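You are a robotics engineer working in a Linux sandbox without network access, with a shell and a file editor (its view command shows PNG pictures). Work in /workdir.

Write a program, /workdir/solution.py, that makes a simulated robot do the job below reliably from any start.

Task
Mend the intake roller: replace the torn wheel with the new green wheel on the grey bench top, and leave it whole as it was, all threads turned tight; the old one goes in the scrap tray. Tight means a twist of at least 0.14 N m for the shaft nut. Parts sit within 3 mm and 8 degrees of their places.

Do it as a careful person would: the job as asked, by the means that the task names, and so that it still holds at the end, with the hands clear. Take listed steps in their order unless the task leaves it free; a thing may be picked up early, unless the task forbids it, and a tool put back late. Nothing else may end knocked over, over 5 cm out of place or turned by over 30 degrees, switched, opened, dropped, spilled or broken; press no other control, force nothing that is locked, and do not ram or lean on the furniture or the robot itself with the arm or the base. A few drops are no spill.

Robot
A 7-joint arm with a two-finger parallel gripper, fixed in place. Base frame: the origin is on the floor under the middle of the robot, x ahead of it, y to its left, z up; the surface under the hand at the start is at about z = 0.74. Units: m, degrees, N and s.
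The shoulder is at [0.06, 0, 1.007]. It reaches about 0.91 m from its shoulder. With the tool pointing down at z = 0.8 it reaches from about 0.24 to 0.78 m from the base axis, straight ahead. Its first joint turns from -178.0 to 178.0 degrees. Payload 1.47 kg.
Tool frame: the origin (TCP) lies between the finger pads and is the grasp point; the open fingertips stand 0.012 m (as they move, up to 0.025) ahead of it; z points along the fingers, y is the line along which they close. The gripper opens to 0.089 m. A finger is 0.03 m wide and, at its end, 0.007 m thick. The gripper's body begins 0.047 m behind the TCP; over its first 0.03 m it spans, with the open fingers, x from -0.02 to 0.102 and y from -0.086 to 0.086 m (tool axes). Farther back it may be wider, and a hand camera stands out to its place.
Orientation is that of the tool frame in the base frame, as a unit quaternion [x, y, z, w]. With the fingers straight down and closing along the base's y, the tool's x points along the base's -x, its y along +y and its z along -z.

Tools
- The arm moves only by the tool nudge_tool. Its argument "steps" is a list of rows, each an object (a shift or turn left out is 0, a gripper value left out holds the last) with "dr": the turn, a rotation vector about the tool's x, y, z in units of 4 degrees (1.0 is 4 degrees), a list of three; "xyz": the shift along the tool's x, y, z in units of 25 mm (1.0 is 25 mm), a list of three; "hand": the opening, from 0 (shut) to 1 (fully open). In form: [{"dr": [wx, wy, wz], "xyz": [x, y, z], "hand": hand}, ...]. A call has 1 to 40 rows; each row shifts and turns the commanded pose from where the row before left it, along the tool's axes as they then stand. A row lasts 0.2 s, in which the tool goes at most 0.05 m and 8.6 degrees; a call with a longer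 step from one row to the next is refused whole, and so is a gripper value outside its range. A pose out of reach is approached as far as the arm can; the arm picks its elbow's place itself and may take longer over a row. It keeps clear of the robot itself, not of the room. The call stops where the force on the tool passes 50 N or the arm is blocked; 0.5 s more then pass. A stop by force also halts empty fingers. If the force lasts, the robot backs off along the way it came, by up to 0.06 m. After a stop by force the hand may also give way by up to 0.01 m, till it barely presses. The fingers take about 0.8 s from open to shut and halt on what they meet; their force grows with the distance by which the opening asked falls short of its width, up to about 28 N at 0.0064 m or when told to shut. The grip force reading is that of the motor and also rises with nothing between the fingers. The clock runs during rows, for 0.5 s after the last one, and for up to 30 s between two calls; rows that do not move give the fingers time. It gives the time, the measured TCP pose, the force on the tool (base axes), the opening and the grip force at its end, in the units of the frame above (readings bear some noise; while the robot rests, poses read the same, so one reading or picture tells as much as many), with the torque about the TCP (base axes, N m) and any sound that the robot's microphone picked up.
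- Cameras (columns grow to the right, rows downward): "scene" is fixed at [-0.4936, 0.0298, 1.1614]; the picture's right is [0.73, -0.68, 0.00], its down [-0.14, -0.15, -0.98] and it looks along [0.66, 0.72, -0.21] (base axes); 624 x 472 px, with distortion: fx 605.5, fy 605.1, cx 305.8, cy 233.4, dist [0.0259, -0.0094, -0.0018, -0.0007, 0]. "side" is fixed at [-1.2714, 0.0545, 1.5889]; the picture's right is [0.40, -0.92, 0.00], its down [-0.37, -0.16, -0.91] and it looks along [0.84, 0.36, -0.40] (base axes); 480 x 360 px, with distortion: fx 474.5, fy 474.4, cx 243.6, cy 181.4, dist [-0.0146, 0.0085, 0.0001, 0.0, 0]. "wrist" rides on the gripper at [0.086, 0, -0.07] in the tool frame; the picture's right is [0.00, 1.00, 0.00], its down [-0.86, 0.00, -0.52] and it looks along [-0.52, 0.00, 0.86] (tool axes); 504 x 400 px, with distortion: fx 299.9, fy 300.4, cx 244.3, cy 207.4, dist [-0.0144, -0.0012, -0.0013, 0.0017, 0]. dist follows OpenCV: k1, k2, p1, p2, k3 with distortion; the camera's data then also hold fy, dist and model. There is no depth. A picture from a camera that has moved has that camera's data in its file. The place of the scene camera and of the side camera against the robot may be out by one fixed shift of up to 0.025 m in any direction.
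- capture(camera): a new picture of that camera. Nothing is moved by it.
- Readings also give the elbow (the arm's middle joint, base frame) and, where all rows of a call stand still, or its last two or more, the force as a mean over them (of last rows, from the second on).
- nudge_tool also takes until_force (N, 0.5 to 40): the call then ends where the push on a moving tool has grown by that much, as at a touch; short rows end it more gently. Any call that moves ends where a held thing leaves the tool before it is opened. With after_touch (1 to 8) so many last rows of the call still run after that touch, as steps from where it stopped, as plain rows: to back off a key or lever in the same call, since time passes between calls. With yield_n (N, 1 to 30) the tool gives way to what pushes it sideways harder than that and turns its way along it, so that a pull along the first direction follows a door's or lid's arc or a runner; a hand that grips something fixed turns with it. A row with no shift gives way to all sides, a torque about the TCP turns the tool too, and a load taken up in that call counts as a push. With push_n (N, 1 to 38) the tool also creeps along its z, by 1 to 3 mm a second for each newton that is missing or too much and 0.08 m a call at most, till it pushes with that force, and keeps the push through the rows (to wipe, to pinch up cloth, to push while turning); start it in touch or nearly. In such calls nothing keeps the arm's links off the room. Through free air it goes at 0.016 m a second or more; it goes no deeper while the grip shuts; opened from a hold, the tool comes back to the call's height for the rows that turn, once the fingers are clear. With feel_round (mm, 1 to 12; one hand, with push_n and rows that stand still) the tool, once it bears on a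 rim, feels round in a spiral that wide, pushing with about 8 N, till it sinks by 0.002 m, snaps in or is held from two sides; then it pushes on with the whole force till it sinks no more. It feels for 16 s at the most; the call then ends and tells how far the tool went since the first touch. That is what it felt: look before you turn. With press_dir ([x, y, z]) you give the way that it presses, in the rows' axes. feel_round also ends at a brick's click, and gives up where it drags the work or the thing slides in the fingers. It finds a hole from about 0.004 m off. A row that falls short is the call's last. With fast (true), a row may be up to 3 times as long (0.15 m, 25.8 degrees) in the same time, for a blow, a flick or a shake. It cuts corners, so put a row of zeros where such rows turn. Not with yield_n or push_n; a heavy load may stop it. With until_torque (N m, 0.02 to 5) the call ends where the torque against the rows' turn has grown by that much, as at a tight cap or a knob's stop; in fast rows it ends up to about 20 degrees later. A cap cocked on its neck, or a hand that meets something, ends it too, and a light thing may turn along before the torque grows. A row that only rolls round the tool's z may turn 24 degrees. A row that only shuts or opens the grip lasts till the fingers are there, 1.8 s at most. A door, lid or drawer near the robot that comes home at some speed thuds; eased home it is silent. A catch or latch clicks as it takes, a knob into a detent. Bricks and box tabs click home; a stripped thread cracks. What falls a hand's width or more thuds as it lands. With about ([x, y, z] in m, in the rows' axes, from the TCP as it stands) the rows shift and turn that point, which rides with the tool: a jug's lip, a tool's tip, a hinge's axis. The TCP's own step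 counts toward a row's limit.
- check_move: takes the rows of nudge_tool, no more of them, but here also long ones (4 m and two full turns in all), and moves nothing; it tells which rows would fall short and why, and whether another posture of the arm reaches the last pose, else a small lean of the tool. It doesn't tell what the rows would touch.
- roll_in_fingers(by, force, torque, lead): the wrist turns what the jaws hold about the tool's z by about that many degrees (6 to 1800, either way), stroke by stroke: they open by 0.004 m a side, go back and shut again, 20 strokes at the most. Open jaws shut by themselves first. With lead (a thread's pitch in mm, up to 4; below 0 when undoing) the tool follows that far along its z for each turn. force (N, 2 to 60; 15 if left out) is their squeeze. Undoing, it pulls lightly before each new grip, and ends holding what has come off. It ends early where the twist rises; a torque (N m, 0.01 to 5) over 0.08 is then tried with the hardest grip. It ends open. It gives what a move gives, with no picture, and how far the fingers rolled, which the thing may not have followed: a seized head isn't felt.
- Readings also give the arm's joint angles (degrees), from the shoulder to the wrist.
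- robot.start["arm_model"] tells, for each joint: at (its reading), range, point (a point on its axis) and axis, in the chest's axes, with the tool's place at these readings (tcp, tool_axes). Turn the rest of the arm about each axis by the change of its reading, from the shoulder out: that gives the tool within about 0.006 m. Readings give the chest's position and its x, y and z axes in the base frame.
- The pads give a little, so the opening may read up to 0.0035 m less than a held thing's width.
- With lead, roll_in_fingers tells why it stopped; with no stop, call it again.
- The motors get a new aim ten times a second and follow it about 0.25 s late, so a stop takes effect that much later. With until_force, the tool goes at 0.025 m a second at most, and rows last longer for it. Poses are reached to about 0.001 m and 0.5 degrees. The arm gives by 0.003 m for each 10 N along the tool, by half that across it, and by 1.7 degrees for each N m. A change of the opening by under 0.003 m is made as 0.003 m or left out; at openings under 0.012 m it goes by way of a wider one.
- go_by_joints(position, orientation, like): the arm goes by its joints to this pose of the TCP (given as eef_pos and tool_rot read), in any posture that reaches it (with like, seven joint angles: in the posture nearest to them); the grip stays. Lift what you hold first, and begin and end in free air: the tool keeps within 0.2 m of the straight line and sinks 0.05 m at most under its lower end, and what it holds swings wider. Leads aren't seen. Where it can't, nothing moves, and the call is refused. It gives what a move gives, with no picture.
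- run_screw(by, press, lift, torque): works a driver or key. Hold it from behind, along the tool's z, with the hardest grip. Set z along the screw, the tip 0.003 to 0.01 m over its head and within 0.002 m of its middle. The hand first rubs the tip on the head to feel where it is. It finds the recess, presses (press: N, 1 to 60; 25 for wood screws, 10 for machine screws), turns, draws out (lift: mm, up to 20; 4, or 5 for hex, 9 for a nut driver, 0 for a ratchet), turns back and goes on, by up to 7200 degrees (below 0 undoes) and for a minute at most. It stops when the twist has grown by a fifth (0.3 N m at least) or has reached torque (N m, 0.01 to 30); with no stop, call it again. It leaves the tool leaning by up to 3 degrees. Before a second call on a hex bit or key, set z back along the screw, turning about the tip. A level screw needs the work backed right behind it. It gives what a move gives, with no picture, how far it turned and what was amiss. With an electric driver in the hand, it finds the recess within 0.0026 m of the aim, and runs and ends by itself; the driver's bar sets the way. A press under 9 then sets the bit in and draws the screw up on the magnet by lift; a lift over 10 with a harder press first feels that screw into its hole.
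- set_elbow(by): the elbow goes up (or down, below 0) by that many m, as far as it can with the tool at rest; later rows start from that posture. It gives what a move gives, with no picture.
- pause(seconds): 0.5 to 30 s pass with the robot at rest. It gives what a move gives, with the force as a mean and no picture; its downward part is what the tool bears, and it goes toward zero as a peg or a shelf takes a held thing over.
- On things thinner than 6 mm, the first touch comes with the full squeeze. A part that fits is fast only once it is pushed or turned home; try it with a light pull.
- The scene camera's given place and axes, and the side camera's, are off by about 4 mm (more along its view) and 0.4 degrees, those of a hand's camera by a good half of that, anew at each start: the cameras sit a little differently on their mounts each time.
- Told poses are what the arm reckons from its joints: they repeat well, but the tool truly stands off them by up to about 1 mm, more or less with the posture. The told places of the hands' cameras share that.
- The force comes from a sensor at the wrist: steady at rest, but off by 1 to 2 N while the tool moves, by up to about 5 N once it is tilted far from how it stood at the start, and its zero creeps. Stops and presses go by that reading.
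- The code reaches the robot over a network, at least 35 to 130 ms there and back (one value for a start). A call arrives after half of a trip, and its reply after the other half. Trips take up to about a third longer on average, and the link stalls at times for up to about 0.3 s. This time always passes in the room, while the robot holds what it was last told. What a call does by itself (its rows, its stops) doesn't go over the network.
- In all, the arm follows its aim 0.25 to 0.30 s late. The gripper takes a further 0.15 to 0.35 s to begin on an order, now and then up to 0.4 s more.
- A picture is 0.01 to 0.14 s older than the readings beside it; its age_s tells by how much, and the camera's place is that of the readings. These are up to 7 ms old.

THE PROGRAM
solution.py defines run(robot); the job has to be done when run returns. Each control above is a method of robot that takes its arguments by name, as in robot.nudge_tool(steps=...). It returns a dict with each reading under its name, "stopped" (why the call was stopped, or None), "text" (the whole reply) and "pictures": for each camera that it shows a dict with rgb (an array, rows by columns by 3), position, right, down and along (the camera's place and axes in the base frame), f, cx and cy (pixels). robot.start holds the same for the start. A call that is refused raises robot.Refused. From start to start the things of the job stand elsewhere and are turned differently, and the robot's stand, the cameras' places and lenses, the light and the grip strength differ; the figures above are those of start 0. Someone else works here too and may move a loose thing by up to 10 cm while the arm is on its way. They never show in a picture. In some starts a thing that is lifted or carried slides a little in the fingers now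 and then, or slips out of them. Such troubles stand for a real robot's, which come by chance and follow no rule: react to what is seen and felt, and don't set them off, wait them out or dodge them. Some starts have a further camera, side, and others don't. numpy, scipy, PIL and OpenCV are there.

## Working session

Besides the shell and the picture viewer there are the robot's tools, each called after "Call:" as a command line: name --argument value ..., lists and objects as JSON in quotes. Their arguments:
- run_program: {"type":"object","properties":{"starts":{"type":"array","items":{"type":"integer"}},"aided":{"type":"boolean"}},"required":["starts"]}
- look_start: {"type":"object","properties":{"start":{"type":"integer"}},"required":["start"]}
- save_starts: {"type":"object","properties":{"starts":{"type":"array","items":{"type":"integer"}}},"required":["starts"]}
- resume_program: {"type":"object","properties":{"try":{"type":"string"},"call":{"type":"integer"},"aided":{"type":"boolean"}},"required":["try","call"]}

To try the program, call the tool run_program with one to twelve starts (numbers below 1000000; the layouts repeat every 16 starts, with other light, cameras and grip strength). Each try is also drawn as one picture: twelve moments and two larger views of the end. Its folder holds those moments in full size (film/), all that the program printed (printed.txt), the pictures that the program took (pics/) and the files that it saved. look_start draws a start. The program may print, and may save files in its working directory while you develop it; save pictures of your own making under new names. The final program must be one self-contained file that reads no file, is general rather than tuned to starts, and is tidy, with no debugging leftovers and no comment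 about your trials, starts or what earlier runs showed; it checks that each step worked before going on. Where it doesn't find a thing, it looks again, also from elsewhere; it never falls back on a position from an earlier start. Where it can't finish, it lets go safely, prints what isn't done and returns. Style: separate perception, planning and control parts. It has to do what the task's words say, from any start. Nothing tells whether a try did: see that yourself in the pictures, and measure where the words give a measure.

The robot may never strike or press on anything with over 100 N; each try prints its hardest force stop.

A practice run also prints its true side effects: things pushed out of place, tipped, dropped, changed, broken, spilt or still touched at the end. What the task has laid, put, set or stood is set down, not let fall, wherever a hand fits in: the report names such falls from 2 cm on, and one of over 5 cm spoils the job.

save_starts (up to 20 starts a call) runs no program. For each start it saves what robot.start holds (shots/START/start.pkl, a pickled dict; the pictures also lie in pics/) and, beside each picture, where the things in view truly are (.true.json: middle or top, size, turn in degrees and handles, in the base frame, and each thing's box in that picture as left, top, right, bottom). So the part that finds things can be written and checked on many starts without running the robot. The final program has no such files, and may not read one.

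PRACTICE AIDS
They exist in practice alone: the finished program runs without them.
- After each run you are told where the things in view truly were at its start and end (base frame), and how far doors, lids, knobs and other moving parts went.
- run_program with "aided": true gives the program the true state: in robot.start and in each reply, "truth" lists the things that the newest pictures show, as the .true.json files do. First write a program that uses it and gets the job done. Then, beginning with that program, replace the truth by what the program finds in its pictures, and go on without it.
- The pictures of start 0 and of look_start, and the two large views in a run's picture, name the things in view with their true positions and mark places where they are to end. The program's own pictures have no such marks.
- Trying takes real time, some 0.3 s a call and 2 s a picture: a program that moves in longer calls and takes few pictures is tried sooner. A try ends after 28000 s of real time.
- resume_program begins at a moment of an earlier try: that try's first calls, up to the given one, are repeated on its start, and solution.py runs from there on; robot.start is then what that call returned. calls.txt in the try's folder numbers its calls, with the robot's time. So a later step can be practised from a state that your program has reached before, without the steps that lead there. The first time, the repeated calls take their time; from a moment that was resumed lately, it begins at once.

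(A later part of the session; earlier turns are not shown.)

```bash
cd /workdir; cat src/a_geometry.py src/b_view.py
```

```text
"""Mend the intake roller: swap its torn wheel for the new one and rebuild it.

The nut and the parts above the torn wheel are taken off and set down on free
bench, the torn wheel is laid in the scrap tray, and the stack is built up again
with the new wheel before the nut is turned tight.

Layout of this file: geometry and models, perception, planning, control, the job.
Units are m, degrees, N and s; places are in the base frame unless said otherwise.
"""
import itertools
from dataclasses import dataclass
from functools import partial

import cv2
import numpy as np
from scipy import ndimage
from scipy.optimize import least_squares
from scipy.spatial.distance import cdist
from scipy.spatial.transform import Rotation

# ======================================================================
# Geometry and models
# ======================================================================

X, Y, UP = np.eye(3)
LEVEL = np.array([1.0, 1.0, 0.0])
SHOULDER = np.array([0.06, 0.0, 1.007])
NOMINAL_BENCH = 0.74


def turn(degrees):
    """Rotation matrix of a rotation vector given in degrees."""
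    return Rotation.from_rotvec(np.radians(degrees)).as_matrix()


def turn_of(matrix):
    return np.degrees(Rotation.from_matrix(matrix).as_rotvec())


def swing(source, target):
    """The shortest rotation that takes one unit vector to another."""
    axis = np.cross(source, target)
    size = np.linalg.norm(axis)
    if size < 1e-9:
        return np.eye(3)
    return turn(axis / size * np.degrees(np.arctan2(size, source @ target)))


def angle_between(first, second):
    return np.degrees(np.arctan2(np.linalg.norm(np.cross(first, second)), first @ second))


def wrap(angle, period=360.0):
    return (angle + period / 2) % period - period / 2


def heading(azimuth):
    return np.array([np.cos(np.radians(azimuth)), np.sin(np.radians(azimuth)), 0.0])


def azimuth_of(vector):
    return np.degrees(np.arctan2(vector[1], vector[0]))


def bearing(point):
    """Azimuth of a point as seen from the shoulder."""
    return azimuth_of(point - SHOULDER)


def span(first, second):
    """Level distance between two points."""
    return np.linalg.norm((np.asarray(first) - second)[..., :2], axis=-1)


def at_height(point, z):
    return np.array([point[0], point[1], z])


@dataclass(frozen=True, eq=False)
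class Pose:
    """A frame: its origin p and its axes as the columns of R."""
    p: np.ndarray
    R: np.ndarray

    @staticmethod
    def upright(point, yaw=0.0):
        return Pose(np.array(point, float), turn(UP * yaw))

    def __matmul__(self, other):
        return Pose(self.p + self.R @ other.p, self.R @ other.R)

    def inverse(self):
        return Pose(-self.R.T @ self.p, self.R.T)

    def outward(self, points):
        return points @ self.R.T + self.p

    def inward(self, points):
        return (points - self.p) @ self.R

    def shifted(self, shift):
        return Pose(self.p + shift, self.R)

    def at_height(self, z):
        return Pose(at_height(self.p, z), self.R)

    def turned(self, rotation, about):
        return Pose(about + rotation @ (self.p - about), rotation @ self.R)

    @property
    def axis(self):
        return self.R[:, 2]

    @property
    def yaw(self):
        return azimuth_of(self.R[:, 0])


def circle(radius, count):
    """Points and outward normals round a circle."""
    angles = (np.arange(count) + 0.5) * 2 * np.pi / count
    normals = np.column_stack([np.cos(angles), np.sin(angles)])
    return radius * normals, normals


def segment(start, end, count):
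    """Points along a line, short of its ends, with normals to its right."""
    start, end = np.asarray(start), np.asarray(end)
    along = (end - start) / np.linalg.norm(end - start)
    shares = (np.arange(count) + 1.0) / (count + 1)
    return start + shares[:, None] * (end - start), np.tile([along[1], -along[0]], (count, 1))


def polygon(corners, count):
    return join([segment(a, b, count) for a, b in zip(corners, np.roll(corners, -1, axis=0))])


def join(outlines):
    return tuple(np.concatenate(column) for column in zip(*outlines))


def hollow(outline):
    return outline[0], -outline[1]


class Prism:
    """A flat outline drawn out along z, with its origin in the middle of its foot.

    The outlines' normals point away from the material, and `solid` tells where
    the material is. The edge points are those of both ends and, on a round prism,
    those of the mantle, which show as its silhouette.
    """
    MANTLE_LINES = 48

    def __init__(self, colour, radius, height, solid, outlines, bottom=0.0, bevel=0.0007, is_round=True):
        self.colour, self.radius, self.height, self.solid, self.is_round = colour, radius, height, solid, is_round
        self.slab = (bottom + 1.5 * bevel, height - 1.5 * bevel)
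        self.middle = UP * height / 2
        rings = [(join(outlines), z, False) for z in (height - bevel, bottom + bevel)]
        if is_round:
            rings += [(circle(radius, self.MANTLE_LINES), z, True) for z in np.linspace(bottom, height, 11)[1:-1]]
        self.points = np.concatenate([np.insert(ring[0], 2, z, axis=1) for ring, z, _ in rings])
        self.normals = np.concatenate([np.insert(ring[1], 2, 0, axis=1) for ring, _, _ in rings])
        self.mantle = np.concatenate([np.full(len(ring[0]), flag) for ring, _, flag in rings])
        self.tangents = np.where(self.mantle[:, None], UP, np.cross(UP, self.normals))

    @property
    def width(self):
        return 2 * self.radius

    def hides(self, points, eye):
        """Which points (own frame) have material between them and the eye."""
        rays = eye - points
        rays /= np.linalg.norm(rays, axis=1, keepdims=True)
        rise = np.where(np.abs(rays[:, 2]) < 1e-6, 1e-6, rays[:, 2])
        ends = np.sort((np.array(self.slab) - points[:, 2:]) / rise[:, None], axis=1)
        nearest = np.sum((self.middle - points) * rays, axis=1)
        size = np.hypot(self.radius, self.height / 2)
        first = np.maximum(ends[:, 0], np.maximum(nearest - size, 0.0))
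        last = np.minimum(ends[:, 1], nearest + size)
        steps = first[:, None] + (last - first)[:, None] * np.linspace(0, 1, 14) ** 1.5
        track = points[:, None, :2] + steps[..., None] * rays[:, None, :2]
        return (last > first) & self.solid(track).any(axis=1)


HEX_BORE = 0.0067       # half the bore's width across its flats; a flat faces each part's x
HEX_FACES = np.array([heading(60 * k)[:2] for k in range(6)])
HEX_OUTLINE = hollow(polygon([heading(60 * k + 30)[:2] * HEX_BORE / np.cos(np.pi / 6)
                              for k in range(6)], 5))


def outside_hex(xy):
    return (xy @ HEX_FACES.T).max(axis=-1) > HEX_BORE


def hex_ring(colour, radius, height):
    return Prism(colour, radius, height,
                 lambda xy: (np.linalg.norm(xy, axis=-1) < radius) & outside_hex(xy),
                 [circle(radius, 48), HEX_OUTLINE])


def spoked_wheel(colour):
    tyre, rim, hub, half_spoke = 0.0254, 0.0217, 0.0105, 0.0011
    spokes = [(heading(60 * k + 2.7)[:2] * hub, heading(60 * k + 21.9)[:2] * rim) for k in range(6)]
    sides = [segment(root, tip, 1)[1][0] for root, tip in spokes]

    def solid(xy):
        radius = np.linalg.norm(xy, axis=-1)
        filled = (radius > rim) | (radius < hub)
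        for (root, tip), side in zip(spokes, sides):
            filled |= (np.abs((xy - root) @ side) < half_spoke) & (xy @ (tip - root) > 0)
        return filled & (radius < tyre) & outside_hex(xy)

    flanks = []
    for (root, tip), side in zip(spokes, sides):
        shift = side * half_spoke
        flanks += [segment(root + shift, tip + shift, 4), segment(tip - shift, root - shift, 4)]
    return Prism(colour, tyre, 0.022, solid,
                 [circle(tyre, 66), hollow(circle(rim, 54)), circle(hub, 24), HEX_OUTLINE, *flanks])


class Tube(Prism):
    def __init__(self, colour, radius, bore, height, bottom=0.0):
        super().__init__(colour, radius, height,
                         lambda xy: np.abs(np.linalg.norm(xy, axis=-1) - (radius + bore) / 2) < (radius - bore) / 2,
                         [circle(radius, 48), hollow(circle(bore, 24))], bottom, bevel=0.0005)


class KnurledNut(Tube):
    """A disc on a narrower neck."""

    def __init__(self):
        super().__init__("brass", 0.0137, 0.0045, 0.015, bottom=0.005)
        self.neck = Tube("brass", 0.0078, 0.0045, 0.0055)
        is_edge = np.linalg.norm(np.concatenate([self.points, self.neck.points]) - UP * 0.005, axis=1) > 0.005
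        for name in ("points", "normals", "mantle", "tangents"):
            setattr(self, name, np.concatenate([getattr(self, name), getattr(self.neck, name)])[is_edge])

    def hides(self, points, eye):
        return super().hides(points, eye) | self.neck.hides(points, eye)


def block(colour, half_x, half_y, height, wall=np.inf):
    def solid(xy):
        depth = ([half_x, half_y] - np.abs(xy)).min(axis=-1)
        return (depth > 0) & (depth < wall)

    corners = np.array([[1, -1], [1, 1], [-1, 1], [-1, -1]]) * [half_x, half_y]
    return Prism(colour, np.hypot(half_x, half_y), height, solid, [polygon(corners, 24)], is_round=False)


WHEEL = spoked_wheel("green")
TORN_WHEEL = spoked_wheel("dark")
SPACER = hex_ring("dull", 0.0105, 0.020)
COLLAR = hex_ring("blue", 0.014, 0.012)
PULLEY = hex_ring("dark", 0.020, 0.016)
NUT = KnurledNut()
PLATE = block("red", 0.0602, 0.042, 0.006)
BOSS = block("red", 0.024, 0.020, 0.030)
TRAY = block("gold", 0.065, 0.065, 0.040, wall=0.004)
TRAY_FLOOR = 0.004
FLOORS = {PLATE: PLATE.height, TRAY: TRAY_FLOOR}    # what a part can lie on besides the bench
TWO_FACED = (WHEEL, TORN_WHEEL, NUT)                # these look different upside down

NAMES = ("pulley", "bottom wheel", "lower spacer", "middle wheel", "upper spacer", "top wheel", "collar", "nut")
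STACK = (PULLEY, WHEEL, SPACER, WHEEL, SPACER, WHEEL, COLLAR, NUT)
SEATS = (0.030, 0.046, 0.068, 0.088, 0.110, 0.1295, 0.1512, 0.1651)   # their feet above the bench
HEX_TOP = 0.161         # where the shaft's hexagon gives way to the threaded stud
STUD_TOP = 0.174
SHAFT_RADIUS = 0.0074
SHAFT = Prism("dull", SHAFT_RADIUS, HEX_TOP, lambda xy: ~outside_hex(xy * 1.05), [circle(SHAFT_RADIUS, 12)])
STUD = Prism("dull", 0.004, STUD_TOP, lambda xy: np.linalg.norm(xy, axis=-1) < 0.004, [circle(0.004, 12)])
THREAD_PITCH = 0.00125

FULL_OPENING = 0.089
HALF_FINGER = 0.015


def finger_reach(opening):
    """How far the fingertips stand ahead of the TCP: they swing on links."""
    link, splay = 0.055, 0.0355
    now = splay - (FULL_OPENING - opening) / 2
    return 0.012 + np.sqrt(link ** 2 - now ** 2) - np.sqrt(link ** 2 - splay ** 2)


def finger_boxes(opening):
    """The fingers and their links as boxes (low and high corner) in the tool frame."""
    tip, pad, knuckle = finger_reach(opening), opening / 2, 0.054 + 0.37 * opening
    left = np.array([[[-0.016, pad, tip - 0.042], [0.016, pad + 0.0075, tip]],
                     [[-0.009, pad, tip - 0.042], [0.009, pad + 0.016, tip - 0.006]],
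                     [[-0.015, pad, tip - 0.060], [0.015, pad + 0.028, tip - 0.034]],
                     [[-0.015, 0.020, -0.100], [0.015, knuckle, tip - 0.048]]])
    right = left.copy()
    right[:, :, 1] = -left[:, ::-1, 1]
    return np.concatenate([left, right])


HAND_BOXES = np.array([[[-0.025, -0.050, -0.080], [0.025, 0.050, -0.046]],     # palm
                       [[-0.033, -0.053, -0.125], [0.033, 0.053, -0.080]],     # body
                       [[-0.040, -0.050, -0.290], [0.040, 0.050, -0.125]],     # flange and wrist
                       [[-0.058, -0.018, -0.125], [-0.030, 0.018, -0.085]],    # box on the back
                       [[0.073, -0.015, -0.105], [0.108, 0.015, -0.066]],      # camera
                       [[0.030, -0.008, -0.135], [0.085, 0.008, -0.090]]])     # its bracket


# ======================================================================
# Perception
# ======================================================================

SURE = 0.22     # the least support of a fit that is believed


def grown(mask, pixels):
    """A mask widened by so many pixels, or narrowed if below zero."""
    kernel = cv2.getStructuringElement(cv2.MORPH_ELLIPSE, (2 * abs(pixels) + 1,) * 2)
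    return (cv2.dilate if pixels > 0 else cv2.erode)(mask.astype(np.uint8), kernel) > 0


class Picture:
    """The pixels of one picture, its lens, and what is read from them."""

    def __init__(self, data):
        self.rgb = np.asarray(data["rgb"], np.float32)
        self.matrix = np.array([[data["f"], 0, data["cx"]], [0, data.get("fy", data["f"]), data["cy"]], [0, 0, 1]])
        self.distortion = np.array(data.get("dist", np.zeros(5)), float)
        self.smooth = cv2.GaussianBlur(self.rgb, (0, 0), 0.8)
        self.tones = np.sqrt(self.smooth + 12.0)
        plain = self.smooth[(np.ptp(self.smooth, axis=2) < 0.35 * self.smooth.max(axis=2))
                            & (self.smooth.max(axis=2) > 60)]
        self.balanced = self.smooth / (np.median(plain, axis=0) if len(plain) > 500 else 128.0)
        self.colours = self._name_colours()
        self._flow = self._edge_flow()
        self._blurred_flow = {}

    def _name_colours(self):
        """Masks of the job's colours; the grey of the bench counts as 1."""
        r, g, b = np.moveaxis(self.balanced + 0.03, 2, 0)
        masks = {"green": (g > 1.35 * r) & (g > 1.5 * b),
                 "red": (r > 1.9 * g) & (r > 1.9 * b) & (g < 1.6 * b),
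                 "gold": (r > 2.4 * b) & (g > 1.7 * b) & (g > 0.48 * r) & (g < r),
                 "blue": (b > 1.7 * r) & (b > 1.2 * g)}
        masks["brass"] = (r > 1.25 * b) & (g > 1.15 * b) & (g > 0.48 * r) & (g < 1.03 * r)
        dim = self.balanced.max(axis=2) < 0.7
        masks["dull"] = ~(masks["green"] | masks["blue"] | masks["red"] | (masks["gold"] & ~dim))
        masks["dark"] = masks["dull"] & dim
        masks["pale"] = masks["dull"] & (self.balanced.min(axis=2) > 0.85)
        return {name: mask.astype(np.float32) for name, mask in masks.items()}

    def _edge_flow(self):
        """Edge directions as doubled angles, of length 1 on clear edges and 0 on plain ground."""
        gx = cv2.Sobel(self.tones, cv2.CV_32F, 1, 0, scale=1 / 8)
        gy = cv2.Sobel(self.tones, cv2.CV_32F, 0, 1, scale=1 / 8)
        xx, yy, xy = (gx * gx).mean(axis=2), (gy * gy).mean(axis=2), (gx * gy).mean(axis=2)
        crest = cv2.dilate(xx + yy, np.ones((3, 3), np.uint8))
        return np.dstack([xx - yy, 2 * xy]) / (crest + 0.12 ** 2)[..., None]

    def pixels(self, local):
        """Where points given in the camera's frame appear."""
        depth = np.maximum(local[..., 2], 1e-3)
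        x, y = np.clip(local[..., 0] / depth, -2, 2), np.clip(local[..., 1] / depth, -2, 2)
        k1, k2, p1, p2, k3 = self.distortion
        r = x * x + y * y
        gain = 1 + r * (k1 + r * (k2 + r * k3))
        u = x * gain + 2 * p1 * x * y + p2 * (r + 2 * x * x)
        v = y * gain + p1 * (r + 2 * y * y) + 2 * p2 * x * y
        return np.stack([u, v], axis=-1) * np.diag(self.matrix)[:2] + self.matrix[:2, 2]

    def rays(self, pixels):
        flat = cv2.undistortPoints(np.asarray(pixels, float).reshape(-1, 1, 2), self.matrix, self.distortion)
        return np.column_stack([flat[:, 0], np.ones(len(flat))])

    def contains(self, pixels, margin=3):
        limits = np.array(self.rgb.shape[1::-1]) - 1 - margin
        return ((pixels >= margin) & (pixels <= limits)).all(axis=-1)

    @staticmethod
    def sample(layer, pixels):
        """Values of a picture layer at an array of pixels; 0 outside it."""
        where = [pixels[..., 1], pixels[..., 0]]
        if layer.ndim == 2:
            return ndimage.map_coordinates(layer, where, order=1)
        return np.stack([ndimage.map_coordinates(layer[..., k], where, order=1)
                         for k in range(layer.shape[2])], axis=-1)

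    def agreement(self, pixels, normals, blur):
        """From -1 to 1: how well edges near these pixels run across the given normals."""
        if blur not in self._blurred_flow:
            self._blurred_flow[blur] = cv2.GaussianBlur(self._flow, (0, 0), blur)
        flow = self.sample(self._blurred_flow[blur], pixels)
        nx, ny = normals[..., 0], normals[..., 1]
        return flow[..., 0] * (nx * nx - ny * ny) + flow[..., 1] * 2 * nx * ny

    def nearest_edges(self, pixels, normals, reach, by_colour):
        """Offsets along the normals to the nearest clear edge, and weights for them.

        With by_colour a change of brightness alone, as at a shadow, is no edge.
        """
        step = 0.5
        offsets = np.arange(-reach - 1.0, reach + 1.01, step)
        profile = self.sample(self.smooth, pixels[:, None] + offsets[:, None] * normals[:, None])
        if by_colour:
            profile = profile - profile.min(axis=2, keepdims=True)
        slope = np.sqrt(((profile[:, 2:] - profile[:, :-2]) ** 2).mean(axis=2))
        before, middle, after, offsets = slope[:, :-2], slope[:, 1:-1], slope[:, 2:], offsets[2:-2]
        merit = middle * ((middle >= before) & (middle >= after)) * np.exp(-(offsets / reach) ** 2)
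        best = np.arange(len(pixels)), merit.argmax(axis=1)
        bend = np.minimum(before[best] - 2 * middle[best] + after[best], -1e-6)
        fraction = np.clip((before[best] - after[best]) / (2 * bend), -0.5, 0.5)
        return offsets[best[1]] + step * fraction, merit[best] ** 2 / (merit[best] ** 2 + 8.0 ** 2)


@dataclass(frozen=True, eq=False)
class View:
    """A picture with the camera's pose and, for the wrist camera, the hand's state."""
    picture: Picture
    camera: Pose
    tool: Pose = None
    opening: float = FULL_OPENING

    def remounted(self, mount):
        return View(self.picture, self.tool @ mount, self.tool, self.opening)

    def project(self, points):
        return self.picture.pixels(self.camera.inward(points))

    def on_level(self, pixels, z):
        """The points at height z that these pixels look at."""
        rays = self.picture.rays(pixels) @ self.camera.R.T
        return self.camera.p + rays * (z - self.camera.p[2]) / np.minimum(rays[:, 2:], -1e-3)

    def shows(self, points, bodies=(), margin=0.0005):
        """Which points lie in the picture and not behind a finger or one of the bodies."""
        shown = self.picture.contains(self.project(points))
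        for body in bodies:
            shown &= ~body.shape.hides(body.pose.inward(points), body.pose.inward(self.camera.p))
        if self.tool is not None:
            eye = self.tool.inward(self.camera.p)
            rays = self.tool.inward(points) - eye
            rays[np.abs(rays) < 1e-9] = 1e-9
            for low, high in finger_boxes(self.opening):
                a, b = (low - margin - eye) / rays, (high + margin - eye) / rays
                enter, leave = np.minimum(a, b).max(axis=-1), np.maximum(a, b).min(axis=-1)
                shown &= ~((enter < leave) & (enter < 1) & (leave > 0))
        return shown

    def share(self, colour, points):
        """The share of the points (last but one axis) that appear in this colour."""
        return self.picture.sample(self.picture.colours[colour], self.project(points)).mean(axis=-1)

    def project_edges(self, points, tangents):
        pixels = self.project(points)
        along = self.project(points + 1e-4 * tangents) - pixels
        along /= np.linalg.norm(along, axis=-1, keepdims=True) + 1e-12
        return pixels, along[..., ::-1] * [1, -1]


def told_camera(data):
    axes = np.column_stack([data["right"], data["down"], data["along"]])
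    return Pose(np.array(data["position"], float), Rotation.from_matrix(axes).as_matrix())


@dataclass(frozen=True, eq=False)
class Body:
    shape: Prism
    pose: Pose

    @property
    def middle(self):
        return self.pose.outward(self.shape.middle)

    @property
    def is_flat(self):
        """Whether it rests on an end."""
        return abs(self.pose.axis[2]) > 0.98

    @property
    def is_on_side(self):
        return abs(self.pose.axis[2]) < 0.15

    def width_along(self, direction):
        along = min(abs(self.pose.axis @ direction), 1.0)
        return self.shape.height * along + self.shape.width * np.sqrt(1 - along ** 2)

    @property
    def foot(self):
        """The point below the middle that is level with the lowest edge."""
        return self.middle - UP * self.width_along(UP) / 2

    def resting_on(self, place):
        return self.moved(place - self.foot)

    def cuts_into(self, other):
        """Tell whether the two could not both be where they are."""
        core = self.middle + 0.7 * (self.pose.outward(self.shape.points) - self.middle)
        local = other.pose.inward(core)
        return np.mean(other.shape.solid(local[:, :2]) & (local[:, 2] > 0) & (local[:, 2] < other.shape.height)) > 0.03

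    def flipped(self):
        return self.moved(rotation=self.pose.R[:, 0] * 180)

    def moved(self, shift=(0, 0, 0), rotation=(0, 0, 0)):
        """Turned about its own middle, then shifted."""
        return Body(self.shape, self.pose.turned(turn(rotation), self.middle).shifted(np.asarray(shift)))

    def visible_edges(self, view, others=()):
        """A mask of the shape's edge points that the view can show; of a block, only its silhouette."""
        shape = self.shape
        sight = self.pose.inward(view.camera.p) - shape.points
        across, facing = np.linalg.norm(sight[:, :2], axis=1), np.sum(sight * shape.normals, axis=1)
        if shape.is_round:
            grazing = np.abs(facing) < across * np.sin(np.pi / shape.MANTLE_LINES)
            mask, hiding = ~shape.mantle | (grazing & (across > 0.7 * np.abs(sight[:, 2]))), {self, *others}
        else:
            mask, hiding = (facing > 0) == (shape.points[:, 2] < shape.height / 2), set(others) - {self}
        mask[mask] = view.shows(self.pose.outward((shape.points + 1e-4 * shape.normals)[mask]), hiding)
        return mask

    def edges(self, mask):
        return self.pose.outward(self.shape.points[mask]), self.shape.tangents[mask] @ self.pose.R.T

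    def skin(self, mask):
        """Points just inside these edges."""
        return self.pose.outward((self.shape.points - 0.0012 * self.shape.normals)[mask])


def support(view, body, others=()):
    """From about 0 to 1: how much of the body's outline the picture bears out, in the right colour."""
    mask = body.visible_edges(view, others)
    if mask.sum() < 12:
        return 0.0
    points, tangents = body.edges(mask)
    pixels, normals = view.project_edges(points, tangents)
    agreement = (view.picture.agreement(pixels, normals, 0.5) @ edge_shares(view, points, normals)).min()
    return float(agreement * min(mask.sum() / 40, 1) * colour_weight(view, body.shape, body.skin(mask)))


def edge_shares(view, points, normals):
    """Weights of edge points, in one column for each direction in which an outline has to be borne out.

    Points that fall on one another in the picture share their weight.
    """
    local = view.camera.inward(points)
    flat = local[:, :2] / local[:, 2:] * local[:, 2].mean()
    shares = 1 / np.exp(-cdist(flat, flat, "sqeuclidean") / 0.0015 ** 2).sum(axis=1, keepdims=True)
    directed = shares * (normals @ circle(1, 12)[1][:6].T) ** 2
    return directed / np.maximum(directed.sum(axis=0), 0.25 * shares.sum())


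def colour_weight(view, shape, points):
    """1 where at least half of the points show the shape's colour, and less below that."""
    return np.minimum(view.share(shape.colour, points) / 0.5, 1.0)


def fit_edges(scene, spreads, reaches=(3.0, 2.0, 1.5), others=()):
    """Fit model outlines to picture edges.

    scene(x) lists (view, bodies) for the parameters x, which are expected to lie
    within `spreads` of zero. Edges are sought within each reach (pixels) in turn.
    The other bodies only hide edges.
    """
    spreads = np.asarray(spreads, float)
    x = np.zeros(len(spreads))
    for reach in reaches:
        targets = []
        for view, bodies in scene(x * spreads):
            for body in bodies:
                mask = body.visible_edges(view, [*bodies, *others])
                pixels, normals = view.project_edges(*body.edges(mask))
                offsets, weights = view.picture.nearest_edges(pixels, normals, reach, not body.shape.is_round)
                targets.append((body.shape.points[mask], pixels + offsets[:, None] * normals, normals, weights))

        def misfit(trial, targets=targets, scale=reach / 3):
            placed = [(view, body) for view, bodies in scene(trial * spreads) for body in bodies]
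            terms = [trial]
            for (view, body), (points, found, normals, weights) in zip(placed, targets):
                gaps = np.sum((view.project(body.pose.outward(points)) - found) * normals, axis=1)
                terms.append(np.sign(gaps) * scale * np.sqrt(weights * np.log1p((gaps / scale) ** 2)))
            return np.concatenate(terms)

        x = least_squares(misfit, x, max_nfev=12, ftol=1e-4).x
    return x * spreads
```

```bash
cd /workdir; cat src/c_find.py src/d_plan.py
```

```text
def grid(half, step, first=X, second=Y):
    """Offsets on a square grid along two axes."""
    ticks = np.arange(-round(half / step), round(half / step) + 1) * step
    return (ticks[:, None, None] * first + ticks[None, :, None] * second).reshape(-1, 3)


def ring(radius, z, count=16):
    return np.insert(circle(radius, count)[0], 2, z, axis=1)


def blobs(mask, least_area):
    """The connected patches of a mask, each as (mask, area, centre)."""
    count, labels, stats, centres = cv2.connectedComponentsWithStats(mask.astype(np.uint8))
    return [(labels == k, stats[k, cv2.CC_STAT_AREA], centres[k])
            for k in range(1, count) if stats[k, cv2.CC_STAT_AREA] >= least_area]


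def silhouette(view, clouds):
    """A mask of the convex outlines of some clouds of points."""
    mask = np.zeros(view.picture.rgb.shape[:2], np.uint8)
    for points in clouds:
        cv2.fillConvexPoly(mask, cv2.convexHull(np.round(view.project(points)).astype(np.int32)), 1)
    return mask > 0


def covered(view, bodies):
    """A mask of the pixels that show the fingers or one of the bodies."""
    fingers = [view.tool.outward(np.array(list(itertools.product(*box.T)))) for box in finger_boxes(view.opening)]
    outlines = [body.pose.outward(body.shape.points) for body in bodies]
    return grown(silhouette(view, fingers), 7) | grown(silhouette(view, outlines), 3)


def stack_body(base, index, shape=None):
    return Body(shape or STACK[index], base.shifted(UP * SEATS[index]))


def roller_bodies(base, shapes=STACK):
    """The roller's plate and the given parts on its shaft."""
    return [Body(PLATE, base)] + [stack_body(base, index, shape) for index, shape in enumerate(shapes)]


def spot_roller(view, bench):
    """Rough pose of the whole roller by its colours (red plate, green wheels, gold nut), or None."""
    plate = np.insert(PLATE.points[:96:4, :2], 2, PLATE.height, axis=1)
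    nut = ring(0.009, SEATS[-1] + NUT.height - 0.002)
    wheels = np.concatenate([ring(0.0235, seat + 0.018) for seat, shape in zip(SEATS, STACK) if shape is WHEEL])
    best_score, best = 0.12, None
    for _, _, centre in blobs(grown(view.picture.colours["red"], 2), 120):
        middle = at_height(view.on_level(centre, bench + 0.01)[0], bench)
        if span(middle, SHOULDER) > 0.95:
            continue
        places = (middle + grid(0.07, 0.004))[:, None]
        stack = view.share("gold", places + nut) * np.sqrt(view.share("green", places + wheels))
        for yaw in range(0, 180, 6):
            edge = plate @ turn(UP * yaw).T
            score = stack * (view.share("red", places + edge * [0.87, 0.87, 1])
                             - 0.5 * view.share("red", places + edge * [1.15, 1.15, 1]))
            if score.max() > best_score:
                best_score, best = score.max(), Pose.upright(places[score.argmax(), 0], yaw)
    return best


def fit_roller_and_mount(views, base, mount, reaches):
    """Refine the whole roller's pose together with the camera's place on the hand."""
    def unpack(x):
        return Pose.upright(base.p + x[:3], base.yaw + x[3]), Pose(mount.p + x[4:7], turn(x[7:]) @ mount.R)

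    def scene(x):
        trial_base, trial_mount = unpack(x)
        bodies = roller_bodies(trial_base)
        return [(view.remounted(trial_mount), [bodies[0], *bodies[-3:]]) for view in views]

    return unpack(fit_edges(scene, [0.01] * 3 + [4] + [0.004] * 3 + [0.3] * 3, reaches))


def greenness(views, base, index):
    """The share of a stacked wheel's tyre that looks green."""
    tyre = base.outward(ring(WHEEL.radius + 0.0003, SEATS[index] + WHEEL.height / 2, 36))
    seen = [view.picture.sample(view.picture.colours["green"],
                                view.project(tyre[view.shows(tyre, roller_bodies(base))])) for view in views]
    return np.concatenate(seen).mean()


def shifted_support(view, body, shifts, others):
    """A quick, rough support of a body at each of the shifts."""
    shown = np.flatnonzero(body.visible_edges(view, others))
    if len(shown) < 12:
        return np.zeros(len(shifts))
    shown = shown[::1 + len(shown) // 170]
    points, tangents = body.edges(shown)
    normals = view.project_edges(points, tangents)[1]
    agreement = view.picture.agreement(view.project(points + shifts[:, None]), normals, 1.0)
    return ((agreement @ edge_shares(view, points, normals)).min(axis=1)
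            * colour_weight(view, body.shape, body.skin(shown[::3]) + shifts[:, None]))


def match(views, guesses, shifts, refine, others=(), tries=3):
    """The best fitting of some guessed bodies, each tried at all shifts, and its support in the last view."""
    ranked = []
    for body in guesses:
        scores = sum(shifted_support(view, body, shifts, others) for view in views)
        ranked.append((scores.max(), body.moved(shifts[scores.argmax()])))
    ranked.sort(key=lambda entry: -entry[0])
    fitted = [refine(body) for score, body in ranked[:tries] if score > 0]
    return max(((body, support(views[-1], body, others)) for body in fitted), key=lambda entry: entry[1],
               default=(None, 0.0))


def likelier(expected, other):
    """Of two fits with their support the expected one, unless the other is clearly better."""
    return other if other[1] > 1.12 * expected[1] else expected


def turned_ways(body):
    """A resting body, turned on the spot to each yaw that looks different."""
    if body.shape is NUT or not body.is_flat:
        return [body]
    if body.pose.axis[2] < 0 and body.shape not in TWO_FACED:
        body = body.flipped()
    return [body.moved(rotation=UP * yaw) for yaw in range(0, 60 if body.shape.is_round else 90, 5)]


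def leaning_ways(upright, leans):
    """An upright body, leant on the spot by each of these angles toward any side."""
    return [upright.moved(rotation=heading(azimuth) * lean).resting_on(upright.foot)
            for lean in leans for azimuth in range(0, 360, 15)]


def locate_resting(views, guesses, doubt, others=()):
    """Fit a thing at rest, which is within `doubt` of one of the guesses, and give its support."""
    def refine(body):
        def placed(x):
            return body.moved(rotation=x[3:]).resting_on(body.foot + x[:3])
        reaches = (2.5, 1.5) if body.shape.is_round else (16, 8, 3, 1.5)
        rocking = 0.01 if body.is_flat or body.is_on_side else 10
        return placed(fit_edges(lambda x: [(view, [placed(x)]) for view in views],
                                [0.004, 0.004, 0.0003, rocking, rocking, 5], reaches, others))

    pixel = np.linalg.norm(guesses[0].middle - views[-1].camera.p) / views[-1].picture.matrix[0, 0]
    return match(views, guesses, grid(doubt, 1.5 * pixel), refine, others)


def locate_any_way(views, shape, place, doubt, others):
    """Fit a thing near a place, where a part may stand on either end, lie on its side or lean on something."""
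    def fit(guesses):
        return locate_resting(views, guesses, doubt, others)

    upright = Body(shape, Pose.upright(place))
    fits = [fit(turned_ways(upright))]
    if not shape.is_round:
        return fits[0]
    if shape in TWO_FACED:
        fits.append(fit(turned_ways(upright.flipped())))
    fits.append(fit(leaning_ways(upright, [90])))
    leans = [25, 45, 68, 112, 135, 155] if shape is NUT else [25, 45, 68]
    return likelier(max(fits, key=lambda entry: entry[1]), fit(leaning_ways(upright, leans)))


def locate_on_shaft(view, shape, base, seat, others):
    """Fit a part that is somewhere on the shaft from its seat up, and give its support."""
    def refine(body):
        def placed(x):
            return body.moved(x[:3], x[3:])
        return placed(fit_edges(lambda x: [(view, [placed(x)])], [0.0005, 0.0005, 0.003, 2, 2, 5], (2.5, 1.5), others))

    guesses = [way for height in np.arange(seat, STUD_TOP + 0.002, 0.003)
               for way in turned_ways(Body(shape, base.shifted(UP * height)))[:1 if height < HEX_TOP - 0.006 else None]]
    return match([view], guesses, grid(0.001, 0.001), refine, others)


def locate_held(view, expected):
    """Fit a part between the pads, where it can only slide and turn in their plane; give its support."""
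    across, closing, along = view.tool.R.T

    def refine(body):
        def placed(x):
            return body.moved(view.tool.R @ x[:3], closing * x[3] + body.pose.axis * x[4])
        return placed(fit_edges(lambda x: [(view, [placed(x)])], [0.002, 0.0003, 0.002, 3, 5], (4, 2.5, 1.5)))

    def fit(body, pitches, doubt, step):
        guesses = [body.moved(rotation=body.pose.axis * yaw).moved(rotation=closing * pitch)
                   for yaw in ([0] if body.shape is NUT else range(-30, 30, 6)) for pitch in pitches]
        return match([view], guesses, grid(doubt, step, across, along), refine, tries=2)

    best = likelier(fit(expected, [0], 0.004, 0.0006), fit(expected, range(-42, 43, 7), 0.014, 0.001))
    if expected.shape in TWO_FACED:
        best = likelier(best, fit(expected.flipped(), [0], 0.006, 0.0006))
    return best


def is_over(point, block):
    return bool((np.abs(block.pose.inward(point)) < block.shape.points.max(axis=0))[:2].all())


def lies_in(body, tray):
    return is_over(body.middle, tray) and body.foot[2] < tray.pose.p[2] + TRAY.height / 2


def plain_ground(view):
    """A mask of the grey, edgeless pixels."""
    soft = cv2.GaussianBlur(view.picture.balanced, (0, 0), 1.0)
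    shade = np.log(soft + 0.25)
    slope = np.hypot(cv2.Sobel(shade, cv2.CV_32F, 1, 0), cv2.Sobel(shade, cv2.CV_32F, 0, 1)) / 8
    marked = (np.ptp(shade, axis=2) > 0.2) | (soft.mean(axis=2) < 0.2) | (np.linalg.norm(slope, axis=2) > 0.045)
    _, labels, stats, _ = cv2.connectedComponentsWithStats(marked.astype(np.uint8))
    specks = stats[labels, cv2.CC_STAT_AREA] < 25
    return grown(grown(~marked | specks, -3), 3)


def likely_patches(view, shape, bench_mask, hidden):
    """The patches of a view that have about the shape's colour."""
    colours = {name: (mask > 0) & ~hidden for name, mask in view.picture.colours.items()}
    if shape is SPACER:
        masks = [ndimage.binary_fill_holes(grown(grown(colours["pale"] & ~bench_mask, 3), -3))]
    elif shape is TORN_WHEEL:
        masks = [colours["dark"] & ~colours["gold"] & ~bench_mask]
    else:
        masks = [colours["gold"], colours["brass"]] if shape is NUT else [colours[shape.colour]]
    slim = {SPACER: 3, TORN_WHEEL: 5, NUT: 2}.get(shape, 0)
    return [patch for mask in masks for patch in blobs(grown(grown(grown(mask, 3), -3 - slim), slim), 30)]


def is_in_the_open(view, body, others):
    """Tell whether a fitted body has its place to itself, and is mostly in the picture."""
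    return (view.shows(body.pose.outward(body.shape.points)).mean() > 0.6
            and not any(body.cuts_into(other) for other in others))


def find_loose(view, shape, bench_map, known):
    """All things of this shape that lie about in a view from above, other than the known bodies."""
    bench = bench_map.centre[2]
    floors = [body for body in known if body.shape in FLOORS]
    hidden = covered(view, [body for body in known if body not in floors or (body.shape, shape) == (TRAY, NUT)])
    found = []
    for _, area, centre in likely_patches(view, shape, bench_map.mask(view), hidden):
        place = at_height(view.on_level(centre, bench + 0.7 * shape.height)[0], bench)
        floor = sum(FLOORS[body.shape] for body in floors if is_over(place, body))
        pixel = view.camera.inward(place)[2] / view.picture.matrix[0, 0]
        size = area * pixel ** 2 / (np.pi * shape.radius ** 2)
        if not 0.22 < size < (4.0 if shape is SPACER else 2.5) or not (floor or bench_map.may_bear(shape, place)):
            continue
        if all(span(place, body.middle) > shape.radius for body, _ in found):
            body, score = locate_any_way([view], shape, place + UP * floor, max(0.012, 0.5 * shape.radius), known)
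            if score > SURE and is_in_the_open(view, body, known):
                found.append((body, score))
    return found


class BenchMap:
    """Where round the roller the bench has been seen to be bare."""
    CELL, HALF = 0.005, 0.6

    def __init__(self, centre):
        self.centre = centre
        self.places = centre + grid(self.HALF, self.CELL)
        self.size = (round(np.sqrt(len(self.places))),) * 2
        self.bare = np.zeros(len(self.places), bool)
        self.once_bare = np.zeros(len(self.places), bool)
        self.taken = np.zeros(len(self.places), bool)
        self.fixtures = np.zeros(len(self.places), bool)
        self.first_views = []

    def mask(self, view):
        """The pixels of a view that show bare bench: plain ground that joins bench already known."""
        seeds = self.places[self.bare | ((span(self.places, self.centre) < 0.11) & ~self.taken)]
        pixels = np.round(view.project(seeds[view.shows(seeds)])).astype(int)
        mask = np.zeros(view.picture.rgb.shape[:2], bool)
        cell = (self.CELL * view.picture.matrix[0, 0] / (view.camera.p[2] - self.centre[2])) ** 2
        patches = [(patch[pixels[:, 1], pixels[:, 0]].sum(), patch, area)
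                   for patch, area, _ in blobs(plain_ground(view), 200)]
        most = max((hits for hits, _, _ in patches), default=0)
        for hits, patch, area in patches:
            if hits > 20 and (hits == most or hits * cell > 0.5 * area):
                mask |= patch
        return mask

    def update(self, view, bodies):
        """Enter what a view shows; bench hidden by the known bodies stays as it was."""
        pixels = view.project(self.places)
        hidden = view.picture.sample(grown(covered(view, bodies), 6).astype(np.float32), pixels) > 0
        bare = view.picture.sample(self.mask(view).astype(np.float32), pixels) > 0.5
        seen = view.picture.contains(pixels, 6) & (bare | ~hidden)
        self.bare[seen], self.taken[seen] = bare[seen], ~bare[seen]
        self.fixtures &= ~self.bare
        self.once_bare |= self.bare

    def _apart_from(self, bodies):
        return np.all([span(self.places, body.middle) > body.shape.radius + 0.02 for body in bodies], axis=0)

    def note_fixtures(self, bodies, views):
        """Take all that is not bare now, other than these bodies, as no part of the job."""
        self.fixtures, self.first_views = self.taken & self._apart_from(bodies), views

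    def may_bear(self, shape, place):
        """Tell whether a thing seen at this place can be one of the job's: on the bench, and no part of a fixture."""
        distance = span(self.places, place)
        if not self.once_bare[distance < shape.radius + 0.015].any():
            return False
        fixed = self.fixtures[distance < 0.012]
        if shape in (SPACER, TORN_WHEEL):
            return 2 * fixed.sum() < len(fixed)
        patch = place + np.concatenate([ring(0.006, z) for z in (0.01, 0.02)])
        was_gold = any(view.share("gold", patch) > 0.5 for view in self.first_views)
        return not (fixed.any() if was_gold else fixed.all())

    def clutter(self, bodies):
        """Points on whatever takes up the bench besides these bodies; it is taken to rise steeply from its rim."""
        other = self._apart_from(bodies) & ~self.bare
        taken = grown(grown((self.taken & other).reshape(self.size), -2), 2).ravel()
        depth = ndimage.distance_transform_edt(other.reshape(self.size)).ravel() * self.CELL
        beyond_front_edge = span(self.places, SHOULDER) > 0.38
        return (self.places + UP * (0.02 + 2 * depth[:, None]))[taken & beyond_front_edge & (depth < 0.12)]

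    def room(self):
        """For each place, the radius of bare bench round it."""
        return ndimage.distance_transform_edt(self.bare.reshape(self.size)).ravel() * self.CELL



# ======================================================================
# Planning
# ======================================================================

WORK_TILT = 31.0    # so leant, the hand lets the shaft pass before its palm, and its camera looks straight down
TILTS = (-30, -15, 0, 10, 20, WORK_TILT, 45, 60)    # close to the bench; from end to end they make a quarter turn
TRAVEL = 0.23       # TCP above the bench: a held part clears the whole roller
OVERVIEW = 0.41
HOVER = 0.05        # above a grasp: the fingertips clear all that lies loose
TIP_GAP = 0.0025    # between the fingertips and what a part rests on
SIDE_GAP = 0.008    # between each open pad and a part that is to be taken
FREE_GAP = 0.004    # and one that has been let go


def tool_axes(azimuth, tilt):
    """The fingers point down and by `tilt` toward the azimuth, and close along a level line."""
    return turn(UP * azimuth) @ turn(-Y * tilt) @ np.diag([1.0, -1.0, -1.0])


def hand_angles(pose):
    """A tool pose's azimuth, counted from its bearing, and its tilt."""
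    return wrap(azimuth_of(pose.R[:, 1]) + 90 - bearing(pose.p)), np.degrees(np.arctan2(pose.R[2, 0], -pose.R[2, 2]))


def reach_in_hand(pose):
    """By how much the arm could stretch farther than this pose needs."""
    flange = pose.p - 0.247 * pose.axis - SHOULDER
    along = flange @ pose.axis
    return 0.649 - np.hypot(along, np.linalg.norm(flange - along * pose.axis) - 0.076)


def viewpoint(target, z, short=0.04):
    """A pose at height z from which the camera looks down on a place, with the TCP so far short of it."""
    azimuth = np.clip(bearing(target), -150, 102)
    distance = span(target, SHOULDER)
    for radius in np.arange(max(distance - short, np.clip(distance - 0.05, 0.33, 0.42)), 0.0, -0.01):
        pose = Pose(at_height(SHOULDER + radius * heading(azimuth), z), tool_axes(azimuth, WORK_TILT))
        if reach_in_hand(pose) > 0.01:
            return pose
    return pose


def search_route(around):
    """Places and heights from which to look for a thing that was last near this place."""
    ahead, aside = heading(bearing(around)), heading(bearing(around) + 90)
    near = [(around + 0.12 * step, TRAVEL) for step in (-ahead, aside, ahead, -aside)]
    return near + [(SHOULDER + 0.62 * heading(bearing(around) + step), OVERVIEW) for step in (0, -25, 25, -50, 50)]


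def side_views(place):
    """Poses from which the camera sees a place aslant, each with a cost: the closer the better."""
    return [(Pose(place + UP * height + 0.6 * (height - 0.09) * heading(azimuth), tool_axes(azimuth, 0)), 60 * height)
            for height in (0.09, 0.14, TRAVEL) for azimuth in bearing(place) + np.arange(-120, 121, 30)]


def arc(start, goal):
    """Poses on the way round the robot from one pose to another, such that the wrist does not wind up."""
    first, last = (np.array([bearing(pose.p), *hand_angles(pose), span(pose.p, SHOULDER), pose.p[2]])
                   for pose in (start, goal))
    count = 1 + int(np.abs(last - first)[:2].max() / 30)
    return [Pose(at_height(SHOULDER + radius * heading(azimuth), z), tool_axes(azimuth + aside, tilt))
            for azimuth, aside, tilt, radius, z in np.linspace(first, last, count + 1)[1:-1]] + [goal]


def resting_tilt(held):
    """For a body in the tool frame: the hand's tilt for setting it down, and the quarter turns it then lacks."""
    axis, middle = held.pose.axis, (TILTS[0] + TILTS[-1]) / 2
    if abs(axis[1]) > 0.7:
        return middle, 2
    upright = wrap(np.degrees(np.arctan2(axis[0], -axis[2])) - middle, 360 if held.shape in (WHEEL, NUT) else 180)
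    lacking = max(int(np.ceil((abs(upright) - 50) / 90)), 0)
    return middle + upright - 90 * lacking * np.sign(upright), lacking


def finger_depth(width, tilt):
    """How far the fingers' lowest corner is below the TCP."""
    return HALF_FINGER * np.sin(np.radians(abs(tilt))) + finger_reach(width) * np.cos(np.radians(tilt))


def grasp_pose(body, azimuth, tilt, gap=TIP_GAP):
    """The tool's pose for holding a resting part, with as much of it on the pads as will go.

    If the part is to be set down a quarter turn on, the fingertips reach just past its future underside.
    """
    axes = tool_axes(azimuth, tilt)
    sin, cos = np.sin(np.radians(abs(tilt))), np.cos(np.radians(tilt))
    if abs(resting_tilt(Body(body.shape, Pose(body.pose.p, axes.T @ body.pose.R)))[0] - tilt) > 45:
        past_corner = 2 * HALF_FINGER * cos - body.width_along(heading(azimuth)) / 2 - 0.002
    else:
        past_corner = min(0.94 * body.shape.height * (cos ** 2 - 0.5) / max(sin * cos, 1e-3), HALF_FINGER * cos)
    width = body.width_along(axes[:, 1])
    ahead = np.sign(tilt) * (finger_reach(width) * sin - HALF_FINGER * cos + past_corner)
    return Pose(body.foot + UP * (finger_depth(width, tilt) + gap) - ahead * heading(azimuth), axes)


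def placing_pose(held, place, azimuth):
    """The tool's pose that has a held part resting on a place, with the hand toward the azimuth."""
    pose = Pose(np.zeros(3), tool_axes(azimuth, resting_tilt(held)[0]))
    return pose.shifted(place - Body(held.shape, pose @ held.pose).foot)


def landing_pose(held, place, azimuth):
    """As placing_pose, but no lower than where the fingertips meet the floor."""
    pose = placing_pose(held, place, azimuth)
    return pose.at_height(max(pose.p[2], place[2] + finger_depth(held.width_along(Y), resting_tilt(held)[0])))


def threading_pose(in_hand, base, height):
    """The tool's pose that has a held part on the shaft's line, its hexagon matching the shaft's."""
    poses = [Pose.upright(base.p + UP * height, base.yaw + 60 * k) @ in_hand.inverse() for k in range(6)]
    return min(poses, key=lambda pose: abs(hand_angles(pose)[0]))


def obstacle_points(bodies, bench):
    """Points on the bodies' outlines, and straight below them down to the bench."""
    tops = []
    for body in bodies:
        points = body.shape.points[~body.shape.mantle | (not body.is_flat)]
        scales = {PLATE: (1, 0.85, 0.7), TRAY: (1, 0.95)}.get(body.shape, (1,))
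        tops += [body.pose.outward(points * [scale, scale, 1]) for scale in scales]
    columns = (np.concatenate(tops)[:, None] - UP * np.arange(0, 0.2, 0.01)[:, None]).reshape(-1, 3)
    columns = columns[columns[:, 2] > bench + 0.003]
    return columns[np.unique(np.round(columns / 0.003), axis=0, return_index=True)[1]]


def clearance(pose, opening, obstacles, enough=0.015):
    """The least distance between the hand and the obstacles, up to what is enough."""
    points = pose.inward(obstacles[span(obstacles, pose.p) < 0.28])
    points = points[(np.abs(points[:, :2]) < 0.11 + enough).all(axis=1)]
    gaps = [np.linalg.norm(np.maximum(np.maximum(low - points, points - high), 0), axis=1).min(initial=enough)
            for low, high in (*finger_boxes(opening), *HAND_BOXES)]
    return min(gaps)


def ranked_poses(options, opening, obstacles, bench):
    """Of (pose, cost) options those that are free and in reach from travel height down, the best first."""
    rated = []
    for pose, cost in options:
        spare = min(reach_in_hand(pose), reach_in_hand(pose.at_height(bench + TRAVEL)))
        room = clearance(pose, opening, obstacles) if spare > 0.002 else 0.0
        if room > 0.002:
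            rated.append((cost + (hand_angles(pose)[0] / 90) ** 2 + 0.015 / room + 0.005 / spare, pose))
    return [pose for _, pose in sorted(rated, key=lambda entry: entry[0])]


def grasp_options(body, azimuths, offsets):
    """Ways to take a resting part, each with a cost for the further grips that it takes to mount it."""
    wanted_tilt = 0 if body.shape is NUT else WORK_TILT
    options = []
    for azimuth, tilt, gap, offset in itertools.product(azimuths, TILTS, (TIP_GAP, TIP_GAP + PLATE.height), offsets):
        pose = grasp_pose(body, azimuth, tilt, gap).shifted(offset * heading(azimuth))
        later_tilt, lacking = resting_tilt(Body(body.shape, pose.inverse() @ body.pose))
        amiss = abs(later_tilt - wanted_tilt)
        if offset * tilt == 0:
            options.append((pose, 10 * lacking + 2.5 * (amiss > 3 or gap > TIP_GAP) + amiss / 60
                            + 200 * gap + 1000 * abs(offset)))
    return options


def grasp_plans(body):
    """Sets of grasp options from the roomiest down, each with the width between the pads and the gap beside it."""
    if body.is_flat:
        grips = [(bearing(body.middle) + np.arange(-130, 131, 10), body.shape.width)]
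    else:
        grips = [(azimuth_of(body.pose.axis) + np.array([0, 180]), body.shape.width)]
    if body.is_on_side:
        grips.append((azimuth_of(body.pose.axis) + np.array([-90, 90]), body.shape.height))
    for azimuths, width in grips:
        yield grasp_options(body, azimuths, [0]), width, SIDE_GAP
    for azimuths, width in grips:
        yield grasp_options(body, azimuths, [0, -0.005, 0.005, -0.01, 0.01]), width, FREE_GAP / 2


def parking_places(shape, bench_map, base, bodies):
    """Places on bare bench for a part, the best first: near the roller and well away from a look-alike."""
    radius, from_roller = span(bench_map.places, SHOULDER), span(bench_map.places, base.p)
    room = bench_map.room()
    cost = from_roller + 2 * np.maximum(0.09 - room, 0) + np.maximum(radius - span(base.p, SHOULDER) + 0.04, 0)
    cost += np.maximum(0.52 - radius, 0)
    backdrop = base.p - 0.12 * heading(bearing(base.p))
    cost += 2 * np.maximum(0.10 - span(bench_map.places, backdrop), 0)
    good = (room > 0.04) & (radius > 0.40) & (radius < 0.67) & (from_roller > 0.125)
    for body in bodies:
        gap = span(bench_map.places, body.middle) - body.shape.radius
        good &= gap > 0.055
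        cost += np.maximum((0.18 if body.shape is shape else 0.075) - gap, 0)
    places = []
    for place in bench_map.places[good][np.argsort(cost[good])]:
        if len(places) < 12 and bearing(place) < 102 and all(span(place, other) > 0.03 for other in places):
            places.append(place)
    return places
```

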